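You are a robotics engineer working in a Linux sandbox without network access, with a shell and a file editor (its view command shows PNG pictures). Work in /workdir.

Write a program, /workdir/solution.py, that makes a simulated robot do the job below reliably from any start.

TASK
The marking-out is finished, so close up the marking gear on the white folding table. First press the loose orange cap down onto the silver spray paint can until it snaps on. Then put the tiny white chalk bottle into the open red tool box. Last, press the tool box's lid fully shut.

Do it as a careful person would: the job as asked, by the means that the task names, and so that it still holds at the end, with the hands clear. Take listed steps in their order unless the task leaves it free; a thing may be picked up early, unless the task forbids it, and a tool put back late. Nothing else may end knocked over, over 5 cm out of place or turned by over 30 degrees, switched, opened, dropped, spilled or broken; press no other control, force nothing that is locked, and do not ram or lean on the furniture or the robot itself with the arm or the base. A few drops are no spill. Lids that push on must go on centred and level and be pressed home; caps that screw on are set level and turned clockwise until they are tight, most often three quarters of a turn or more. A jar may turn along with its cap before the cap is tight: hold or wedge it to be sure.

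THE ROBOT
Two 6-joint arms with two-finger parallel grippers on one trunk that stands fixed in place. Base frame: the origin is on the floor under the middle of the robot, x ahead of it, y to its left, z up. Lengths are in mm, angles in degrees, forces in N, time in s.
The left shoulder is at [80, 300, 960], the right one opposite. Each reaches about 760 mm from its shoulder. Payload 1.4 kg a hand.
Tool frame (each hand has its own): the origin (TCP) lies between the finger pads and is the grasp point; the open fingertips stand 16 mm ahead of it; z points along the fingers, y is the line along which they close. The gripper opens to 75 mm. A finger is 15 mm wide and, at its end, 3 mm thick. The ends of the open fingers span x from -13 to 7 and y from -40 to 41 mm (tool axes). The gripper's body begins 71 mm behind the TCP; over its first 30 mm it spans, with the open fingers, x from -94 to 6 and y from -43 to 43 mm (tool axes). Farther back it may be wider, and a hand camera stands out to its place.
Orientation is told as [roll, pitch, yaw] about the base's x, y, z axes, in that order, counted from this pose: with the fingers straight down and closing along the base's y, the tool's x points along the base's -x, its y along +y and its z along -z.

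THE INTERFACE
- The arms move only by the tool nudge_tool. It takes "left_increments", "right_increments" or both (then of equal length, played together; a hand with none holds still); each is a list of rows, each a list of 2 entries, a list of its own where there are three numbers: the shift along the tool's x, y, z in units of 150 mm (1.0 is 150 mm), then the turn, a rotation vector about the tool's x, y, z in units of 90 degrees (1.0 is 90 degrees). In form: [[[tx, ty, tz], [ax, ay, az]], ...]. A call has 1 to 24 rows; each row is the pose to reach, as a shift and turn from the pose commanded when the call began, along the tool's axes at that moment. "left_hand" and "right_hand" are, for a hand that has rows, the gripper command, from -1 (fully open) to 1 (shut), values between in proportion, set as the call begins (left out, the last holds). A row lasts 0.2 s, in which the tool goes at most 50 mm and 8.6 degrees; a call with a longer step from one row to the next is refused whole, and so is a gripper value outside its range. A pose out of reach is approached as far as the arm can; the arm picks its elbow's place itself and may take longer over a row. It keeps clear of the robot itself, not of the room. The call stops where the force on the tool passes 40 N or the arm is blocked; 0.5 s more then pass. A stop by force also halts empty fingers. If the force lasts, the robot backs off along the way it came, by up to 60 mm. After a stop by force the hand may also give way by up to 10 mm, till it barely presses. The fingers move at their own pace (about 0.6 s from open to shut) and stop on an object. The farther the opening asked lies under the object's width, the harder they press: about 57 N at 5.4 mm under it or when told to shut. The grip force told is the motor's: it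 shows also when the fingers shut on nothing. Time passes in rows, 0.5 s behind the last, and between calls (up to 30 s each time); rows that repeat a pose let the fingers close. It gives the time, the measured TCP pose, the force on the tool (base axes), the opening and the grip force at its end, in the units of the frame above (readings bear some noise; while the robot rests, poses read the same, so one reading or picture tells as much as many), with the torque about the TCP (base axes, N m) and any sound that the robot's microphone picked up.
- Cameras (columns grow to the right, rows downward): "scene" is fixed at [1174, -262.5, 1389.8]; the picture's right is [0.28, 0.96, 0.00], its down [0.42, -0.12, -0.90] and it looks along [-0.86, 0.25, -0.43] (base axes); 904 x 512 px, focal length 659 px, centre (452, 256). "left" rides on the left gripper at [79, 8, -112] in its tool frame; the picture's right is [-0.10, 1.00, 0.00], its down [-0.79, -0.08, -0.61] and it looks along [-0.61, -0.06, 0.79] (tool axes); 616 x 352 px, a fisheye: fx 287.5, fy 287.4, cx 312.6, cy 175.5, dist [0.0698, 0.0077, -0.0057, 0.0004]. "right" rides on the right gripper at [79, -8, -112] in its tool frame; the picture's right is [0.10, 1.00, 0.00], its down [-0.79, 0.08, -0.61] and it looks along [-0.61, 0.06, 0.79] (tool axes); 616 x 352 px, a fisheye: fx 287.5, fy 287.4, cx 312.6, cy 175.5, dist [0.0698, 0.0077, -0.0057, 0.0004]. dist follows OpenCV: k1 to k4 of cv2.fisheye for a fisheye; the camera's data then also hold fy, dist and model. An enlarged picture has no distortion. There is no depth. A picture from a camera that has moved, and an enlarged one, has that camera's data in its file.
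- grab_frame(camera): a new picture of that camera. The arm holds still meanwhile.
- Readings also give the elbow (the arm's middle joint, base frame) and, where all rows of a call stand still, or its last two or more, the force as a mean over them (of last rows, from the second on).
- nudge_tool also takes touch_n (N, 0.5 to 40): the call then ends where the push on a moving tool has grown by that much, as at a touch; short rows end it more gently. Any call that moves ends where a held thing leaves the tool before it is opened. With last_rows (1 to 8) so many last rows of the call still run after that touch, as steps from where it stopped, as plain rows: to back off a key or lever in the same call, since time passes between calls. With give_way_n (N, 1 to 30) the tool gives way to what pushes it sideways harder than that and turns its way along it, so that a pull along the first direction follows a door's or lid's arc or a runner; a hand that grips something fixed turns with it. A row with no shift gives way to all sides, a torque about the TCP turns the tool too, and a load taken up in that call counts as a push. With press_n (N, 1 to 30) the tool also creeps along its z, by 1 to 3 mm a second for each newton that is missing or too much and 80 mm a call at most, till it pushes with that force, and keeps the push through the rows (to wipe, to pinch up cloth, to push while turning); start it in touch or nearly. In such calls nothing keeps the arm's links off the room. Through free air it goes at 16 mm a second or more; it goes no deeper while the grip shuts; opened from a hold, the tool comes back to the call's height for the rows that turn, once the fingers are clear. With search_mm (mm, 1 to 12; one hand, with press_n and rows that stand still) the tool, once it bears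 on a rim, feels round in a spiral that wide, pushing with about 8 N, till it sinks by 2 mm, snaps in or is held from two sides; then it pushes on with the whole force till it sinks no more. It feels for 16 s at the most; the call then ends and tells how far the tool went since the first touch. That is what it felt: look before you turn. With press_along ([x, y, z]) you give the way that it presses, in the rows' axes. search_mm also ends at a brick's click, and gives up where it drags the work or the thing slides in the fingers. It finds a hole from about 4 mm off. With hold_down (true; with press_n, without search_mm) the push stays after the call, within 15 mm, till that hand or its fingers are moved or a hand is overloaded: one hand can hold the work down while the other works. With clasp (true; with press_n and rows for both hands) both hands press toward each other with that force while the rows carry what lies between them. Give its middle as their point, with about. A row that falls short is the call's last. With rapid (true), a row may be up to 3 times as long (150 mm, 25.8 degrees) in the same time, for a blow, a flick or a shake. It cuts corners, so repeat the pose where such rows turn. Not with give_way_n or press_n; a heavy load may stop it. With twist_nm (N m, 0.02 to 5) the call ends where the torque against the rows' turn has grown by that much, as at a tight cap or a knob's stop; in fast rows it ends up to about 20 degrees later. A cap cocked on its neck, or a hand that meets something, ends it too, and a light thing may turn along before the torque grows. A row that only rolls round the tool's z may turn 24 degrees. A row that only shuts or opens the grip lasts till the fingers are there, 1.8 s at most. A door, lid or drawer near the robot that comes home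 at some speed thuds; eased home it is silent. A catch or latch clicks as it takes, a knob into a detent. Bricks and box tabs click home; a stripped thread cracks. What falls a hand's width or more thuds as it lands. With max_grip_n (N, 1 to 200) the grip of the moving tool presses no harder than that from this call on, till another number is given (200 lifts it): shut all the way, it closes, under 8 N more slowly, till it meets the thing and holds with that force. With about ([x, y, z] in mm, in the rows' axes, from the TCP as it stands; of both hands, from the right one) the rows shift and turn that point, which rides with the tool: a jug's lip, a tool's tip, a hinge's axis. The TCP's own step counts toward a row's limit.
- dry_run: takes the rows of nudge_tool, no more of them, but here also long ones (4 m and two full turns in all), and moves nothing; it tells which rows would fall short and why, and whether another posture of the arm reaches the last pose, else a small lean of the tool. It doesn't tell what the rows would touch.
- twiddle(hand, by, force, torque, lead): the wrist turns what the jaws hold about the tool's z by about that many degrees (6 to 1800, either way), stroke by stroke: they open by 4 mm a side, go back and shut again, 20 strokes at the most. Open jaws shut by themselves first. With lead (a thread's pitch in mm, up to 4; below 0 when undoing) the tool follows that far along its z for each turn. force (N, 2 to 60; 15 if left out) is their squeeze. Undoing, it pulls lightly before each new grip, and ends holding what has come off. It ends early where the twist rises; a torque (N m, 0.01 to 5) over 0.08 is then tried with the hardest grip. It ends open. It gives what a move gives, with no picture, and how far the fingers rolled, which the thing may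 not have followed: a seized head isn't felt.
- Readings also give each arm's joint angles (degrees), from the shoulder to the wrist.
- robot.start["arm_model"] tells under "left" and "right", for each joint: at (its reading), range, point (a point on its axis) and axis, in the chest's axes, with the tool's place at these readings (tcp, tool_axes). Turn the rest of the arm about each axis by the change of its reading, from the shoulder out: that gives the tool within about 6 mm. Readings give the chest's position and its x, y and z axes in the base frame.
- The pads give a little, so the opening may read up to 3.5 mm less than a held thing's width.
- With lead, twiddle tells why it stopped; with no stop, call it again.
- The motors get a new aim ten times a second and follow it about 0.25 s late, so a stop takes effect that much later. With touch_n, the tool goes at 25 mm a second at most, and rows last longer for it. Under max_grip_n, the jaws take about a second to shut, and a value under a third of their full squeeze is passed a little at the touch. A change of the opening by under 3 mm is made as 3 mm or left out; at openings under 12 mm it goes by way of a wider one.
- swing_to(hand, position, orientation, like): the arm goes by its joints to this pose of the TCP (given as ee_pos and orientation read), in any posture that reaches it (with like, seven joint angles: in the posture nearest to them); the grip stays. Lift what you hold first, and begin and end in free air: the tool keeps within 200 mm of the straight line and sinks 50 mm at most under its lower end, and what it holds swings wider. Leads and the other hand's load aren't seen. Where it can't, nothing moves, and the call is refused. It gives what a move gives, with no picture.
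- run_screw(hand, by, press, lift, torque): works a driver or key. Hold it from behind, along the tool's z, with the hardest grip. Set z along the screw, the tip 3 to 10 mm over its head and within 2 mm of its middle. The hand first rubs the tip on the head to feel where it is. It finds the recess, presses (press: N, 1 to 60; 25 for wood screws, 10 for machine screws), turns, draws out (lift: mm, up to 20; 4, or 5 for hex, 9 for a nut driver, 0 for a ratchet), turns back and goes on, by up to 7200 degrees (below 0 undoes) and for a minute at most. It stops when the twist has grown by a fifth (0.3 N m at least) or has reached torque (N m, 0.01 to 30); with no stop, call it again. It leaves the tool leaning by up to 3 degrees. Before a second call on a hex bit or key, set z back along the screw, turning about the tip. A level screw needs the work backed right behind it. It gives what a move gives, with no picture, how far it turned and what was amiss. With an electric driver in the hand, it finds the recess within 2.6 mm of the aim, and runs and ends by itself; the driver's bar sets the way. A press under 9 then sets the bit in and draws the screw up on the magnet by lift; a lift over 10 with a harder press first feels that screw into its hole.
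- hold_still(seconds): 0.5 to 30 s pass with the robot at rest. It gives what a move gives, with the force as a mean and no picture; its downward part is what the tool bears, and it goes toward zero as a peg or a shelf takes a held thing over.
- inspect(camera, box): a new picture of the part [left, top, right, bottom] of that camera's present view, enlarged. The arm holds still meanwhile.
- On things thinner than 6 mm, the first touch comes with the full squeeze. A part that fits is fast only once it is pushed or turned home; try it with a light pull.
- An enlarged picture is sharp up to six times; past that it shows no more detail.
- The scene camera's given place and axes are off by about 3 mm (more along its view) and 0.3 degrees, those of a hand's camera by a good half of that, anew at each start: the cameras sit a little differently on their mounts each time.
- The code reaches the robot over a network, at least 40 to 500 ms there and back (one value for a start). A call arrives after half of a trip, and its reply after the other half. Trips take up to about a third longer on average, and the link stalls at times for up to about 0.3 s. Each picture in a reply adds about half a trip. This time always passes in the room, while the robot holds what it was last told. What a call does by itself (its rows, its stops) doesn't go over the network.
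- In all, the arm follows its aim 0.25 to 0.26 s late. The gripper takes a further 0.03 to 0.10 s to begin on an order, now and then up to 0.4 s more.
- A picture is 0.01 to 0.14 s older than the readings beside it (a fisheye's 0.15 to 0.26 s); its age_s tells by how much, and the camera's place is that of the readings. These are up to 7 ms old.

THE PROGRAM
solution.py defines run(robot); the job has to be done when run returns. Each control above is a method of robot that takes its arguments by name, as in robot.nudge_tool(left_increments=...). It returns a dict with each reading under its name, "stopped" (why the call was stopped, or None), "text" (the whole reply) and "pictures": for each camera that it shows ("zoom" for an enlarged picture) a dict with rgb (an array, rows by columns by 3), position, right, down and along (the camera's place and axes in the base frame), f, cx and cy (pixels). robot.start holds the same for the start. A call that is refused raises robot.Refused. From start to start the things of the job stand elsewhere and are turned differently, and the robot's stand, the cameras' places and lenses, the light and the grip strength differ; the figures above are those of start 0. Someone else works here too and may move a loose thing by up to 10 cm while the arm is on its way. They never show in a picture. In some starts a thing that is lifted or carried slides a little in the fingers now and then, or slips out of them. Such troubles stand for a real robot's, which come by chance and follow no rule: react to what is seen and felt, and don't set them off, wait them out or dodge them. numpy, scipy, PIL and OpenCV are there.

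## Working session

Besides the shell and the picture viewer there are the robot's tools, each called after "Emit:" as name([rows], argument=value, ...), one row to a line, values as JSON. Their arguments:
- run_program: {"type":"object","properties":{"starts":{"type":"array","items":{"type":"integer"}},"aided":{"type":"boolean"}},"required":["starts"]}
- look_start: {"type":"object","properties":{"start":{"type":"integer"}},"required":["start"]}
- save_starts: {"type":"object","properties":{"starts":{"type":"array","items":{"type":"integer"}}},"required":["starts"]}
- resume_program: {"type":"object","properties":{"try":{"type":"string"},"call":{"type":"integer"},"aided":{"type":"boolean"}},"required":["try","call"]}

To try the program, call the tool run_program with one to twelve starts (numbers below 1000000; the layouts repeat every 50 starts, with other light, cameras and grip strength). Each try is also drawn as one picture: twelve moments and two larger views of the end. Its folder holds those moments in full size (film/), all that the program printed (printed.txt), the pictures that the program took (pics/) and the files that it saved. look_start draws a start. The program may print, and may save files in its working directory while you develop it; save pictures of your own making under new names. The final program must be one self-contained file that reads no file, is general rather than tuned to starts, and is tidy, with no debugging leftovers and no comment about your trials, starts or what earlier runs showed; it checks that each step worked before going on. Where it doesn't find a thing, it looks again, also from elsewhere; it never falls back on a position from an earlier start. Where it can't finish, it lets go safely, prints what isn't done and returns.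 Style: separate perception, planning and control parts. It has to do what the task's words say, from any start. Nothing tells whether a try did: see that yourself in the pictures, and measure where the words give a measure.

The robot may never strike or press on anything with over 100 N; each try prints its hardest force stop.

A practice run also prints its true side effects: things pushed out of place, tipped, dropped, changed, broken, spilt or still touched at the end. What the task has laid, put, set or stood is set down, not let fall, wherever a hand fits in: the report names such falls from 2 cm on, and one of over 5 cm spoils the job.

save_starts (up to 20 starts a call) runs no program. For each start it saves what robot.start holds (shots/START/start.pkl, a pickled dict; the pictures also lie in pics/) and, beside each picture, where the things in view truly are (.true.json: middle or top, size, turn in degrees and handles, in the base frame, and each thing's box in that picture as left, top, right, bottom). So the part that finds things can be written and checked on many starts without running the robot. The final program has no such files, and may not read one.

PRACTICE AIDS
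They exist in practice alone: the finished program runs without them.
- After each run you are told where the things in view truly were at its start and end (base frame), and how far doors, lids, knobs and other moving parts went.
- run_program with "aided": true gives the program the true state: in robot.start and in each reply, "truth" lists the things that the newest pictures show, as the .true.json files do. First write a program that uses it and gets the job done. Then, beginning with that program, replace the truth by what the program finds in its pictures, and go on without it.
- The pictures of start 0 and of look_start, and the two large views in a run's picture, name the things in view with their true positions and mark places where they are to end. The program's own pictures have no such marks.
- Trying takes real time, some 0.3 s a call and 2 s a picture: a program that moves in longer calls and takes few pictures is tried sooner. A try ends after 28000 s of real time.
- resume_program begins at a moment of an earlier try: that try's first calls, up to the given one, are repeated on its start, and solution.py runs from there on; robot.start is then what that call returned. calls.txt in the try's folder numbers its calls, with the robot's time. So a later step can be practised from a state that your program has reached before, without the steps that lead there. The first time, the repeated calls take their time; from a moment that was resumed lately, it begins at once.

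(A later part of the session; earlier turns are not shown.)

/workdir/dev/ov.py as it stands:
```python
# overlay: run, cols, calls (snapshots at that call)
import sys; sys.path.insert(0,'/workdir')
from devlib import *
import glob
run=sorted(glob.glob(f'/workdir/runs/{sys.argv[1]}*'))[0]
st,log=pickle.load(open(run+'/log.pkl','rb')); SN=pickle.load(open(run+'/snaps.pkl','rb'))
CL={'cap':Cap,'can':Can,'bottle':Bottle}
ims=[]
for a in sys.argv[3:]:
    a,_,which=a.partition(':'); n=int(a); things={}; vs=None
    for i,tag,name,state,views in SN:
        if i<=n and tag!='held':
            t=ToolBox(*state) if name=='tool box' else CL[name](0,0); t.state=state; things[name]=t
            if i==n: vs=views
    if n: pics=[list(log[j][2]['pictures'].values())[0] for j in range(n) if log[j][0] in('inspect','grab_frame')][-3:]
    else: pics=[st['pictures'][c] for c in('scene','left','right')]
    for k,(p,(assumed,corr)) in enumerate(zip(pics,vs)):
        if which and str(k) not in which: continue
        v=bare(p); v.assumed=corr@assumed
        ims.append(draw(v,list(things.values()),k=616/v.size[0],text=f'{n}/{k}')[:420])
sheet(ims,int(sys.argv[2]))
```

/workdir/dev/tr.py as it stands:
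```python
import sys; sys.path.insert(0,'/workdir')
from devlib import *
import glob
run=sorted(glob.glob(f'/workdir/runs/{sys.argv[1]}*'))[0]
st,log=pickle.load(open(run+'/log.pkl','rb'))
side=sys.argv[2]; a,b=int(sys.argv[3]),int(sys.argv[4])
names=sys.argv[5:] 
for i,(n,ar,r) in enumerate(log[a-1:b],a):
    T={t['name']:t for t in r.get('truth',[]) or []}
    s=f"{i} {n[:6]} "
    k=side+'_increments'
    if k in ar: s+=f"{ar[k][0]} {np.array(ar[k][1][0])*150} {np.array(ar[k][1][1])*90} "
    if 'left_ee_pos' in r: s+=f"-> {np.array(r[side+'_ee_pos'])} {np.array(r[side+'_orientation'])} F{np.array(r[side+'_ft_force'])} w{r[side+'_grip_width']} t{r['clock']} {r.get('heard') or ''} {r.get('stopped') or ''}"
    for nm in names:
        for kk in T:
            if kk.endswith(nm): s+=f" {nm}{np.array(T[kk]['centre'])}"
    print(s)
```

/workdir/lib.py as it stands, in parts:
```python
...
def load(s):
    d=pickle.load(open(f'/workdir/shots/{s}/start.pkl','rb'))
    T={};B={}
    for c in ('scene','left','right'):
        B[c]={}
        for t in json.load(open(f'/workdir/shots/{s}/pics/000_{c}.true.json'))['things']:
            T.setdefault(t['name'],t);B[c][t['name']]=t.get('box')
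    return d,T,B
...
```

View /workdir/view/a.png

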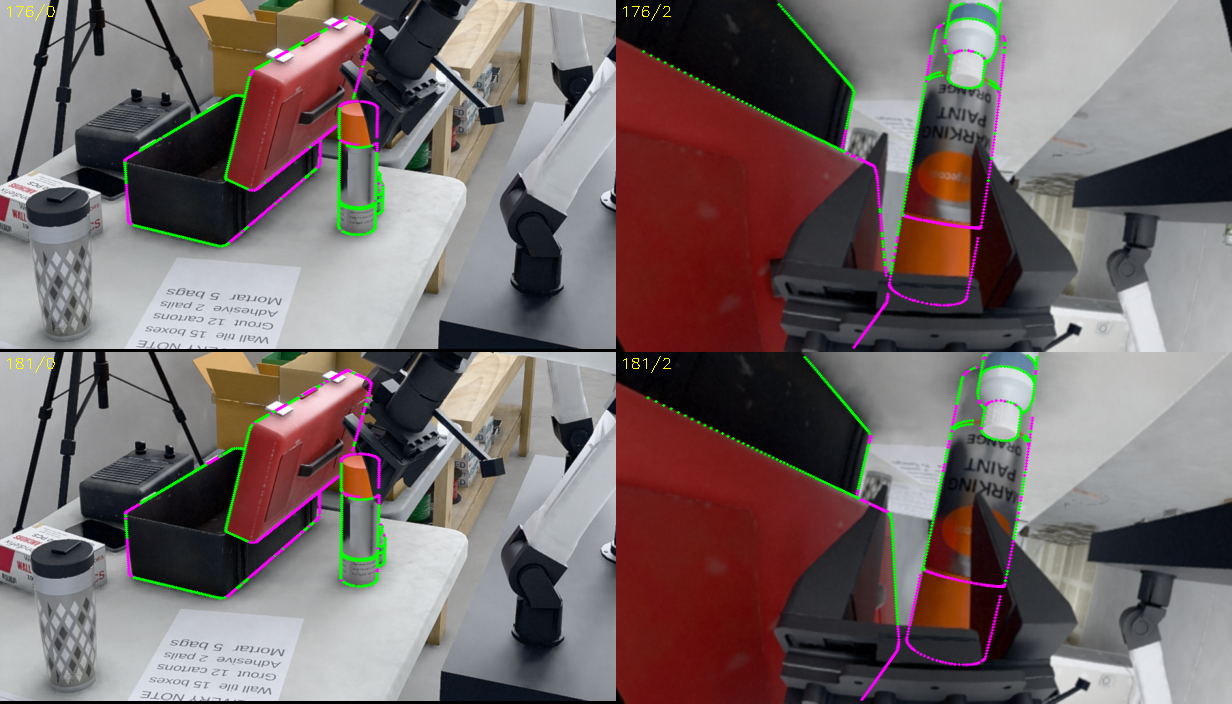

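```bash
cd /workdir && python dev/tr.py 026_start2 left 165 176 bottle | cut -c1-200;  python dev/tr.py 026_start2 left 213 224 bottle | cut -c1-200; grep -A3 "place" runs/026_start2/debug.txt | tail -4; python dev/tr.py 026_start2 right 231 243 box | cut -c1-200; python - <<'E'
import pickle
st,log=pickle.load(open('/workdir/runs/026_start2/log.pkl','rb'))
for i in (217,218,220,221,222,223,224):
    print(i,[{k:v for k,v in t.items() if k not in('box','name')} for t in log[i-1][2].get('truth',[]) if 'chalk' in t['name']])
E
```

```text
165 nudge_ 1 [3.  0.9 2.6] [-0.2  0.3  0.4] -> [ 377.4 -142.3  815.3] [-11.7 -70.9  -8.9] F[-1.7  2.7  1.5] w44.1 t266.9   bottle[ 392. -140.  777.]
166 nudge_ 1 [0.8 1.3 0.3] [-0.1  0.2  0.2] -> [ 378.2 -140.7  812.9] [-10.5 -70.7 -10. ] F[-1.4  3.2  2.1] w44.1 t267.8   bottle[ 392. -140.  777.]
167 nudge_ 1 [0 0 0] [0 0 0] -> [ 378.8 -141.8  814.8] [-11.  -71.   -9.5] F[-0.9  3.   0.9] w22.6 t270.2   bottle[ 392. -141.  778.]
168 nudge_ 6 [ -8.3  -3.8 -39.5] [ 0.2 -0.6 -0.7] -> [ 346.2 -129.8  822.5] [ -8.1 -70.2 -12.8] F[ 2.4 -4.3 -4.9] w21.2 t272.2   bottle[ 362. -126.  783.]
169 inspec  bottle[ 362. -126.  783.]
170 grab_f  bottle[ 362. -126.  783.]
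171 grab_f  bottle[ 362. -126.  783.]
172 nudge_ 24 [-348.   106.3   45.7] [10.7  5.7 31.3] -> [ 325.3 -183.   936.1] [-26.7 -65.8   6.9] F[0.1 0.2 0.2] w0.0 t284.3  stopped in row 5 (left hand): the held thing left the tool; the commande
173 inspec  bottle[ 348. -140.  777.]
174 grab_f  bottle[ 348. -140.  777.]
175 grab_f  bottle[ 348. -140.  777.]
176 nudge_ 5 [-73.7 -14.6 -29.9] [-0.  0. -0.] -> [ 325.4 -181.6 1006. ] [-24.  -65.6   4.3] F[ 0.3  1.6 -3.3] w0.0 t287.9   bottle[ 348. -140.  777.]
213 nudge_ 1 [3.1 0.2 0.6] [-0.4  0.3 -0. ] -> [561.6  14.6 845.4] [  1.1 -50.3 -77.4] F[-1.5  0.7  0.5] w20.9 t377.7   bottle[565.  22. 803.]
214 nudge_ 1 [ 0.1 -0.2  2.4] [ 0.1 -0.3  0.3] -> [561.6  14.  845.1] [  1.3 -50.3 -77.6] F[-0.5  1.2  1.2] w20.9 t378.6   bottle[565.  22. 803.]
215 nudge_ 1 [ 0.3 -0.1  1.9] [ 0.2 -0.3  0.2] -> [562.3  12.7 844.3] [  1.5 -50.8 -78.1] F[-4.9  2.   0.7] w20.9 t379.6   bottle[566.  20. 802.]
216 inspec  bottle[566.  20. 802.]
217 grab_f  bottle[566.  20. 802.]
218 grab_f  bottle[566.  20. 802.]
219 nudge_ 3 [6.8 0.1 1.6] [-0.3  0.6 -0.4] -> [561.   13.6 837.7] [  1.2 -50.7 -77.9] F[0.3 0.  0.8] w20.9 t383.4   bottle[564.  20. 796.]
220 nudge_ 1 [0 0 0] [0 0 0] -> [560.8  13.5 837.6] [  1.2 -50.7 -77.9] F[-0.6  0.7  1.3] w44.1 t384.7   bottle[567. -16. 761.]
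221 nudge_ 3 [-21.3  -0.4 -19.1] [ 0.1  0.1 -0.1] -> [556.9  15.4 850.5] [ -0.4 -50.  -76.7] F[-3.  -0.9 -3.3] w44.1 t386.1   bottle[567. -16. 761.]
222 inspec  bottle[567. -16. 761.]
223 grab_f  bottle[567. -16. 761.]
224 grab_f  bottle[567. -16. 761.]
[201 132s] place 20.8 [[  0.8   0.5   0.  567. ]
 [ -0.5   0.8  -0.2  27.7]
 [ -0.1   0.2   1.  760.8]
 [  0.    0.    0.    1. ]]
231 nudge_ 6 [-2.3  0.7 47.9] [-0.  -0.9  0.8] -> [ 357.5 -145.3  943.7] [-68.8  -2.2  91.5] F[-5.   0.8  0.4] w44.7 t405.0   box[568. -98. 801.] box[ 530. -510.  775.]
232 nudge_ 1 [-2.8 -4.1  1.3] [ 0.5 -0.5  0.6] -> [ 357.9 -144.   943. ] [-68.7  -2.2  91.6] F[-5.9 -0.1  1.7] w44.7 t406.0   box[568. -98. 801.] box[ 530. -510.  775.]
233 nudge_ 1 [-1.7 -4.5  0.7] [ 0.6 -0.4  0.7] -> [ 360.1 -142.5  945.2] [-69.1  -2.9  91.7] F[-2.   0.2 -1.1] w44.7 t406.9   box[568. -98. 801.] box[ 530. -510.  775.]
234 nudge_ 1 [-0.7 -2.2 -0.3] [ 0.2 -0.2  0.2] -> [ 361.4 -141.4  947.3] [-69.2  -3.1  91.7] F[-3.3  0.  -3.6] w44.7 t407.9   box[568. -98. 801.] box[ 530. -510.  775.]
235 nudge_ 1 [0 0 0] [0 0 0] -> [ 362.8 -140.   949.8] [-69.5  -3.5  92. ] F[-2.2 -0.3  0.1] w20.9 t410.3   box[568. -98. 801.] box[ 530. -510.  775.]
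236 nudge_ 10 [  2.4 -37.3  30.6] [-10.7   1.7  -1.2] -> [ 398.9 -145.1  972. ] [-58.1  -2.2  91. ] F[-6.8 -3.6 -1. ] w21.2 t413.1   box[578. -97. 801.] box[ 530. -510.  775.]
237 inspec  box[578. -97. 801.] box[ 530. -510.  775.]
238 grab_f  box[578. -97. 801.] box[ 530. -510.  775.]
239 grab_f  box[578. -97. 801.] box[ 530. -510.  775.]
240 nudge_ 24 [  0.1 -59.1 125.2] [-25.4   0.1  -0.6] -> [ 546.9 -137.6  970.1] [-35.1  -2.3  91.6] F[-6.6 -3.1 -5.9] w22.3 t421.9   box[581. -97. 801.] box[ 412. -510.  775.] box[810. 170. 777.]
241 nudge_ 6 [ 0.1 -8.9 34.7] [-8.1  0.4  0.2] -> [ 576.2 -135.8  941.3] [-27.   -2.1  91.4] F[ 2.5  1.2 -2.6] w22.0 t423.9   box[580. -97. 801.] box[ 412. -510.  775.] box[810. 170. 777.]
242 nudge_ 1 [0 0 0] [0 0 0] -> [ 574.4 -136.7  944.2] [-26.7  -1.9  91.1] F[-7.2 -4.2 -3.2] w44.7 t425.1 click  box[580. -97. 801.] box[ 412. -510.  775.] box[810. 170. 777.]
243 nudge_ 7 [ -0.7   0.3 -40. ] [-0.  0. -0.] -> [ 556.3 -139.3  973.6] [-25.5  -1.7  91. ] F[7.7 3.  0.4] w44.7 t427.2   box[580. -97. 801.] box[ 412. -510.  775.] box[810. 170. 777.]
217 [{'centre': [566.0, 20.0, 802.0], 'size': [34.0, 34.0, 75.0], 'yaw': -85.0, 'tilt': 21, 'foot_top_z': [761.0, 844.0]}]
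218 [{'centre': [566.0, 20.0, 802.0], 'size': [34.0, 34.0, 75.0], 'yaw': -85.0, 'tilt': 21, 'foot_top_z': [761.0, 844.0]}]
220 [{'centre': [567.0, -16.0, 761.0], 'size': [34.0, 34.0, 75.0], 'yaw': 57.0, 'tilt': 90, 'foot_top_z': [744.0, 778.0]}]
221 [{'centre': [567.0, -16.0, 761.0], 'size': [34.0, 34.0, 75.0], 'yaw': 57.0, 'tilt': 90, 'foot_top_z': [744.0, 778.0]}]
222 [{'centre': [567.0, -16.0, 761.0], 'size': [34.0, 34.0, 75.0], 'yaw': 57.0, 'tilt': 90, 'foot_top_z': [744.0, 778.0]}]
223 [{'centre': [567.0, -16.0, 761.0], 'size': [34.0, 34.0, 75.0], 'yaw': 57.0, 'tilt': 90, 'foot_top_z': [744.0, 778.0]}]
224 [{'centre': [567.0, -16.0, 761.0], 'size': [34.0, 34.0, 75.0], 'yaw': 57.0, 'tilt': 90, 'foot_top_z': [744.0, 778.0]}]
```

```bash
cd /workdir && python dev/ov.py 026_start2 2 171:1 171:2 175:1 175:2 218:1 224:1
```

```text
(no output)
```

View /workdir/view/a.png

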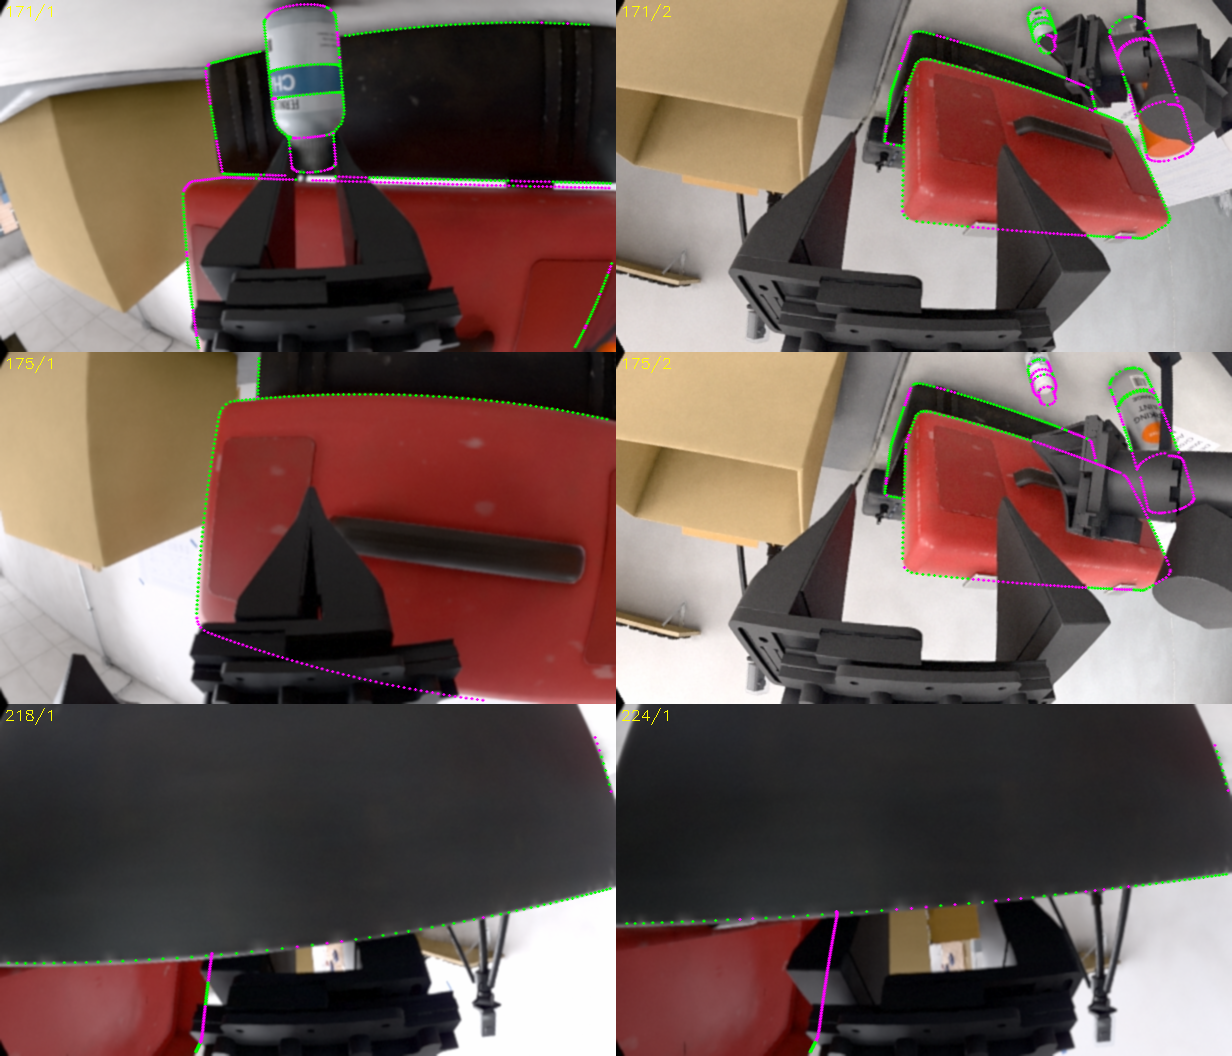

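```bash
cd /workdir && wc -l src/*.py && cat src/10_geometry.py src/20_shapes.py
```

```text
  152 src/10_geometry.py
  231 src/20_shapes.py
  488 src/30_perception.py
  599 src/40_planning.py
  149 src/50_control.py
  406 src/60_job.py
 2025 total
"""Cap the spray can, put the chalk bottle into the tool box and press its lid shut.

Parts: geometry, shapes, perception, planning, control, and the job that ties them together.
Lengths are in mm; poses are 4 x 4 matrices in the base frame unless a name says otherwise.
"""
import collections
import contextlib
import copy
import functools
import itertools

import cv2
import numpy as np
from scipy import linalg, ndimage
from scipy.spatial import ConvexHull
from scipy.spatial.transform import Rotation

# =============================================================================================
# Geometry
# =============================================================================================

UP = np.array([0.0, 0.0, 1.0])
FINGERS_DOWN = np.diag([-1.0, 1.0, -1.0])


def unit(vectors):
    return vectors / (np.linalg.norm(vectors, axis=-1, keepdims=True) + 1e-12)


def rotation(degrees):
    """The matrix of a rotation vector given in degrees."""
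    return Rotation.from_rotvec(np.radians(degrees)).as_matrix()


def rotation_vector(matrix):
    return np.degrees(Rotation.from_matrix(matrix).as_rotvec())


def frame(position=(0, 0, 0), axes=None):
    pose = np.eye(4)
    pose[:3, 3] = position
    if axes is not None:
        pose[:3, :3] = axes
    return pose


def inverse(pose):
    return np.linalg.inv(pose)


def carry(pose, points):
    return np.asarray(points, float) @ pose[:3, :3].T + pose[:3, 3]


def shifted(pose, shift):
    return frame(shift) @ pose


def turned_about(point, degrees):
    """The motion that turns about a point by a rotation vector."""
    return frame(point, rotation(degrees)) @ frame(-np.asarray(point, float))


def apart(one, other):
    """Distance and angle between two poses."""
    return (np.linalg.norm(one[:3, 3] - other[:3, 3]),
            np.linalg.norm(rotation_vector(one[:3, :3].T @ other[:3, :3])))


def between(one, other, share):
    turn = rotation_vector(one[:3, :3].T @ other[:3, :3])
    return frame(one[:3, 3] + share * (other[:3, 3] - one[:3, 3]), one[:3, :3] @ rotation(share * turn))


def aimed(position, heading, lean, roll=0.0):
    """A tool pose whose fingers lean from straight down toward a heading."""
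    axes = rotation([0, 0, heading]) @ rotation([0, -lean, 0]) @ FINGERS_DOWN @ rotation([0, 0, roll])
    return frame(position, axes)


def bearing(vector):
    return np.degrees(np.arctan2(vector[1], vector[0]))


def circle(radius, height, count=40):
    angles = np.arange(count) * 2 * np.pi / count
    return np.c_[radius * np.cos(angles), radius * np.sin(angles), np.full(count, float(height))]


class Solid:
    """A convex body, given by points whose hull it is."""

    def __init__(self, points):
        points = np.asarray(points, float)
        hull = ConvexHull(points)
        self.corners = points[hull.vertices]
        self.planes = np.unique(hull.equations.round(4), axis=0)
        ends, faces = [], []
        for face, (corners, neighbours) in enumerate(zip(hull.simplices, hull.neighbors)):
            for k, other in enumerate(neighbours):
                if other > face and hull.equations[face, :3] @ hull.equations[other, :3] < 1 - 1e-7:
                    ends.append(points[np.delete(corners, k)])
                    faces.append(hull.equations[[face, other]])
        self.ends, self.faces = np.array(ends), np.array(faces)

    @classmethod
    def block(cls, *spans):
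        return cls(list(itertools.product(*spans)))

    @classmethod
    def lathed(cls, *rings, count=40):
        return cls(np.vstack([circle(radius, height, count) for radius, height in rings]))

    def hides(self, eye, points, slack=0.0):
        """Which points lie behind the body, grown by slack, as seen from the eye."""
        height = self.planes[:, :3] @ eye + self.planes[:, 3] - slack
        slope = (points - eye) @ self.planes[:, :3].T
        share = -height / np.where(np.abs(slope) < 1e-9, 1e-9, slope)
        enters = np.where(slope < 0, share, 0.0).max(axis=1)
        leaves = np.where(slope >= 0, share, 1.0).min(axis=1)
        return enters < np.minimum(leaves, 1.0)

    def outline(self, eye, spacing):
        """Points of the silhouette, each with the outward normal that is square to the line of sight."""
        facing = self.faces[..., :3] @ eye + self.faces[..., 3] > 0
        rim = facing[:, 0] != facing[:, 1]
        ends, outward = self.ends[rim], self.faces[rim, :, :3].sum(axis=1)
        lengths = np.linalg.norm(ends[:, 1] - ends[:, 0], axis=1)
        counts = np.diff(np.round(np.r_[0, np.cumsum(lengths)] / spacing)).astype(int)
        edge = np.repeat(np.arange(len(ends)), counts)
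        share = (np.arange(len(edge)) - np.repeat(np.cumsum(counts) - counts, counts) + 0.5) / counts[edge]
        along = ends[edge, 1] - ends[edge, 0]
        points = ends[edge, 0] + share[:, None] * along
        normals = unit(np.cross(along, points - eye))
        return points, normals * np.sign((normals * outward[edge]).sum(axis=1, keepdims=True))


class Hoop:
    """A circle drawn on a lathed body: a rim or the border of a band, seen where its surface faces the eye."""

    def __init__(self, radius, height, facing=(1.0, 0.0), across=(0.0, 1.0)):
        self.radius, self.height, self.facing, self.across = radius, height, facing, across

    def outline(self, eye, spacing):
        points = circle(self.radius, self.height, max(12, int(2 * np.pi * self.radius / spacing)))
        radial = unit(points * [1, 1, 0])
        normals = unit(np.cross(np.cross(UP, radial), points - eye))
        normals *= np.sign((normals * (self.across[0] * radial + self.across[1] * UP)).sum(axis=1, keepdims=True))
        seen = (unit(self.facing[0] * radial + self.facing[1] * UP) * unit(eye - points)).sum(axis=1) > 0.15
        return points[seen], normals[seen]


# =============================================================================================
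# Shapes of the things and of the robot
# =============================================================================================

TABLE_Z = 740.0
CAP_RADIUS, CAP_HEIGHT = 33.0, 56.0
CAN_RADIUS, CAN_SHOULDER, CAN_HEIGHT = 33.0, 166.5, 205.0
BOTTLE_RADIUS, BOTTLE_HEIGHT = 17.0, 75.0
BOX_HALF_DEPTH, BOX_HALF_WIDTH, BOX_HEIGHT, BOX_FLOOR = 104.0, 200.0, 123.0, 5.0
HINGE = np.array([106.0, 0.0, 124.0])
LID_LENGTH, LID_DEPTH, LID_OPEN = 210.0, 57.0, 105.0
HANDLE = np.array([-106.0, 0.0, 71.0])
FULL_OPENING = 75.0
FINGERTIP = np.array([6.0, 0.0, 16.0])

# A tint weighs red, green and blue so that the sum falls outward across an edge; ANY takes every edge.
ANY = np.zeros(3)
ORANGE = np.array([0.75, -0.15, -0.6])
RED = np.array([0.8, -0.5, -0.3])
BLUE = np.array([-0.9, -0.1, 0.5])
DARK = np.array([-0.33, -0.34, -0.33])


def looks_orange(red, green, blue):
    return (red > 1.5 * green) & (red > 2.3 * blue + 10) & (green - blue > 0.08 * red)


def looks_red(red, green, blue):
    return (red > 1.7 * np.maximum(green, blue) + 8) & (green - blue < 0.1 * red)


def looks_dark_or_red(red, green, blue):
    return (red + green + blue < 220) | looks_red(red, green, blue)


def lattice(*spans):
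    return np.array(list(itertools.product(*(np.linspace(*span) for span in spans))))


def rounded_plate(low, high, half_width, radius, height):
    """Points round a rectangle with rounded corners."""
    return np.vstack([circle(radius, height, 16) + [x, y, 0] for x in (low + radius, high - radius)
                      for y in (radius - half_width, half_width - radius)])


def tray(low, high, half_width, base, rim, wall=5.0):
    """The bottom and four walls of an open box."""
    along, across, upward = (low, high), (-half_width, half_width), (base, rim)
    return [Solid.block(along, across, (base, base + wall * np.sign(rim - base))),
            Solid.block((low, low + wall), across, upward), Solid.block((high - wall, high), across, upward),
            Solid.block(along, (-half_width, wall - half_width), upward),
            Solid.block(along, (half_width - wall, half_width), upward)]


class Thing:
    """A lathed thing. Its state is its foot's place and its tilt (a rotation vector about x and y).

    Marks are the edges that a camera sees of it, as (link, Solid or Hoop, tint), and patches its colours,
    as (link, inner points, colour test). Hulls are what the arm must avoid.
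    """

    name, marks, patches, hulls = "", [], [], []
    radius = height = weight = 0.0

    def __init__(self, x, y):
        self.state = np.array([x, y, TABLE_Z, 0.0, 0.0])

    def links(self, state=None):
        state = self.state if state is None else state
        return [frame(state[:3], rotation([state[3], state[4], 0]))]

    @property
    def expected(self):
        return self.state.copy()

    @property
    def pose(self):
        return self.links()[0]

    @property
    def foot(self):
        return self.pose[:3, 3]

    @property
    def axis(self):
        return self.pose[:3, 2]

    @property
    def middle(self):
        return self.foot + self.axis * self.height / 2

    @property
    def on_its_side(self):
        return abs(self.axis[2]) < 0.7

    @property
    def freedom(self):
        """How far a fit may move each part of the state of a thing that rests on the table."""
        return np.array([15.0, 15.0, 0, 10 * self.on_its_side, 10 * self.on_its_side])

    def put(self, pose):
        swing = np.cross(UP, pose[:3, 2])
        tilt = unit(swing + [1e-9, 0, 0]) * np.degrees(np.arctan2(np.linalg.norm(swing), pose[2, 2]))
        self.state = np.r_[pose[:3, 3], tilt[:2]]
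        return self

    @classmethod
    def lying(cls):
        """The thing on its side, in each of several directions."""
        return [cls(0, 0).put(frame([0, 0, TABLE_Z + cls.radius], rotation([0, 0, heading]) @ rotation([0, 90, 0])))
                for heading in range(0, 360, 20)]

    def extents(self, axes):
        """How far the thing reaches from its middle along x, y and z, for each of the directions of its axis."""
        return np.abs(axes) * self.height / 2 + self.radius * np.sqrt(np.maximum(1 - axes ** 2, 0))

    def skin(self, pose):
        """Balls (x, y, z, radius) round the inside of the thing's skin, with the thing at a pose."""
        radius = 8.0
        rings = [circle(self.radius - radius, z, 12) for z in np.linspace(radius, self.height - radius, 4)]
        return np.c_[carry(pose, np.vstack(rings)), np.full(48, radius)]

    def room(self, pose, others):
        """The least distance from the thing at a pose to the other things."""
        balls = self.skin(pose)
        return min((((carry(inverse(place), balls[:, :3]) @ solid.planes[:, :3].T + solid.planes[:, 3]).max(axis=1)
                     - balls[:, 3]).min() for other in others for place, solid in other.obstacles()), default=np.inf)

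    def screens(self):
        links = self.links()
        return [(links[link], shape) for link, shape, _ in self.marks if isinstance(shape, Solid)]

    def obstacles(self):
        links = self.links()
        return [(links[link], solid) for link, solid in self.hulls]


class Cap(Thing):
    name, radius, height = "cap", CAP_RADIUS, CAP_HEIGHT
    marks = [(0, Solid.lathed((radius, 0), (radius, height - 1), (radius - 1, height), count=60), ORANGE)]
    patches = [(0, np.vstack([circle(radius - 8, 8, 6), circle(radius - 8, height - 8, 6)]), looks_orange)]
    hulls = [(0, Solid.lathed((radius + 0.5, 0), (radius + 0.5, height), count=16))]


class Can(Thing):
    name, radius, height, weight = "can", CAN_RADIUS, CAN_HEIGHT, 4.0
    marks = [(0, Solid.lathed((radius, 0), (radius, CAN_SHOULDER), count=60), ANY),
             (0, Solid.lathed((27.5, CAN_SHOULDER), (11.5, 190.5)), ANY),
             (0, Solid.lathed((6, 190.5), (6, height), count=20), ANY),
             (0, Hoop(radius, CAN_SHOULDER), ANY),
             (0, Hoop(27.5, CAN_SHOULDER, facing=(0.8, 0.6), across=(1, 0)), ANY),
             (0, Hoop(11.5, 190.5, facing=(0.8, 0.6), across=(1, 0)), ANY),
             (0, Hoop(radius, 53.0), ORANGE),
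             (0, Hoop(radius, 50.0, across=(0, -1)), ORANGE)]
    hulls = [(0, Solid.lathed((radius + 0.5, 0), (radius + 0.5, CAN_SHOULDER), (7, height), count=16))]


class CappedCan(Can):
    height = CAN_SHOULDER + CAP_HEIGHT - 2
    marks = [Can.marks[0], *Can.marks[-2:],
             (0, Solid.lathed((CAP_RADIUS, CAN_SHOULDER), (CAP_RADIUS, height - 1), (CAP_RADIUS - 1, height), count=60),
              ORANGE)]
    patches = [(link, points + CAN_SHOULDER * UP, test) for link, points, test in Cap.patches]
    hulls = [(0, Solid.lathed((CAN_RADIUS + 0.5, 0), (CAN_RADIUS + 0.5, height), count=16))]


class Bottle(Thing):
    name, radius, height = "bottle", BOTTLE_RADIUS, BOTTLE_HEIGHT
    marks = [(0, Solid.lathed((15, 0), (radius, 2.5), (radius, 49), (15.5, 54), (11, 58.5), count=30), ANY),
             (0, Solid.lathed((11, 59), (11, 74), (10, height), count=24), ANY),
             (0, Hoop(radius, 39.5), BLUE),
             (0, Hoop(radius, 27.0, across=(0, -1)), BLUE)]
    hulls = [(0, Solid.lathed((radius, 0), (radius, 52), (11, height), count=12))]


class ToolBox(Thing):
    """Its state is x, y, the heading from its front toward its hinge, and the lid's angle."""

    name, height = "tool box", BOX_HEIGHT + LID_LENGTH
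    freedom = np.array([20.0, 20.0, 8.0, 0])
    marks = [(0, Solid(np.vstack([rounded_plate(inset - BOX_HALF_DEPTH, BOX_HALF_DEPTH - inset,
                                                BOX_HALF_WIDTH - inset, 12, z)
                                  for inset, z in ((4, 0), (1, 5), (1, BOX_HEIGHT))])), DARK),
             (1, Solid(np.vstack([rounded_plate(inset - LID_LENGTH, -2 - inset, BOX_HALF_WIDTH - inset, 12, z)
                                  for inset, z in ((0, 0), (1, LID_DEPTH - 10), (4, LID_DEPTH - 3),
                                                   (11, LID_DEPTH))])), RED)]
    patches = [(0, lattice((-85, 85, 2), (-180, 180, 5), (20, 100, 2)), looks_dark_or_red),
               (1, lattice((-190, -25, 4), (-180, 180, 7), (10, 45, 2)), looks_red)]
    hulls = ([(0, solid) for solid in tray(-BOX_HALF_DEPTH, BOX_HALF_DEPTH, BOX_HALF_WIDTH, 0, BOX_HEIGHT)]
             + [(0, Solid.block((-BOX_HALF_DEPTH - 7, -BOX_HALF_DEPTH), (-160, 160), (0, BOX_HEIGHT)))]
             + [(1, solid) for solid in tray(-LID_LENGTH, -2, BOX_HALF_WIDTH, LID_DEPTH, 0)]
             + [(1, Solid.block((-LID_LENGTH - 10, -LID_LENGTH), (-135, 135), (-8, 35))),
                (1, Solid([(HANDLE[0] + x, side * y, z) for x in (-11, 11) for side in (-1, 1)
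                           for y, z in ((85, LID_DEPTH), (65, HANDLE[2] + 6))]))])

    def __init__(self, x, y, heading=0.0, angle=LID_OPEN):
        self.state = np.array([x, y, heading, angle], float)

    @property
    def angle(self):
        return self.state[3]

    @angle.setter
    def angle(self, angle):
        self.state[3] = angle

    def contains(self, thing):
        x, y, z = carry(inverse(self.pose), thing.middle)
        return abs(x) < BOX_HALF_DEPTH and abs(y) < BOX_HALF_WIDTH and z < BOX_HEIGHT

    def links(self, state=None):
        x, y, heading, angle = self.state if state is None else state
        body = frame([x, y, TABLE_Z], rotation([0, 0, heading]))
        return [body, body @ frame(HINGE, rotation([0, angle, 0]))]


def finger_corners(opening):
    """Both fingers as convex pieces in the tool frame: the blade and the shelf that carries it."""
    blade = np.array([(6, 0, 16), (-8, 0, 16), (6, 3, 16), (-8, 3, 16),
                      (7, 0, -55), (7, 24, -55), (-62, 0, -48), (-62, 22, -55)], float)
    shelf = np.array([(x, y, z) for x, z in ((7, -55), (7, -72), (-94, -57), (-94, -72), (-55, -45))
                      for y in (0, 24)], float)
    return [(piece + [0, opening / 2, 0]) * [1, side, 1] for side in (-1, 1) for piece in (blade, shelf)]


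def gripper_solids(opening):
    return [Solid(piece) for piece in finger_corners(opening)] + [
        Solid.block((-94, 7), (-43, 43), (-100, -60)), Solid.block((-75, -13), (-31, 31), (-275, -100)),
        Solid.block((-143, -75), (-32, 32), (-203, -134))]
```

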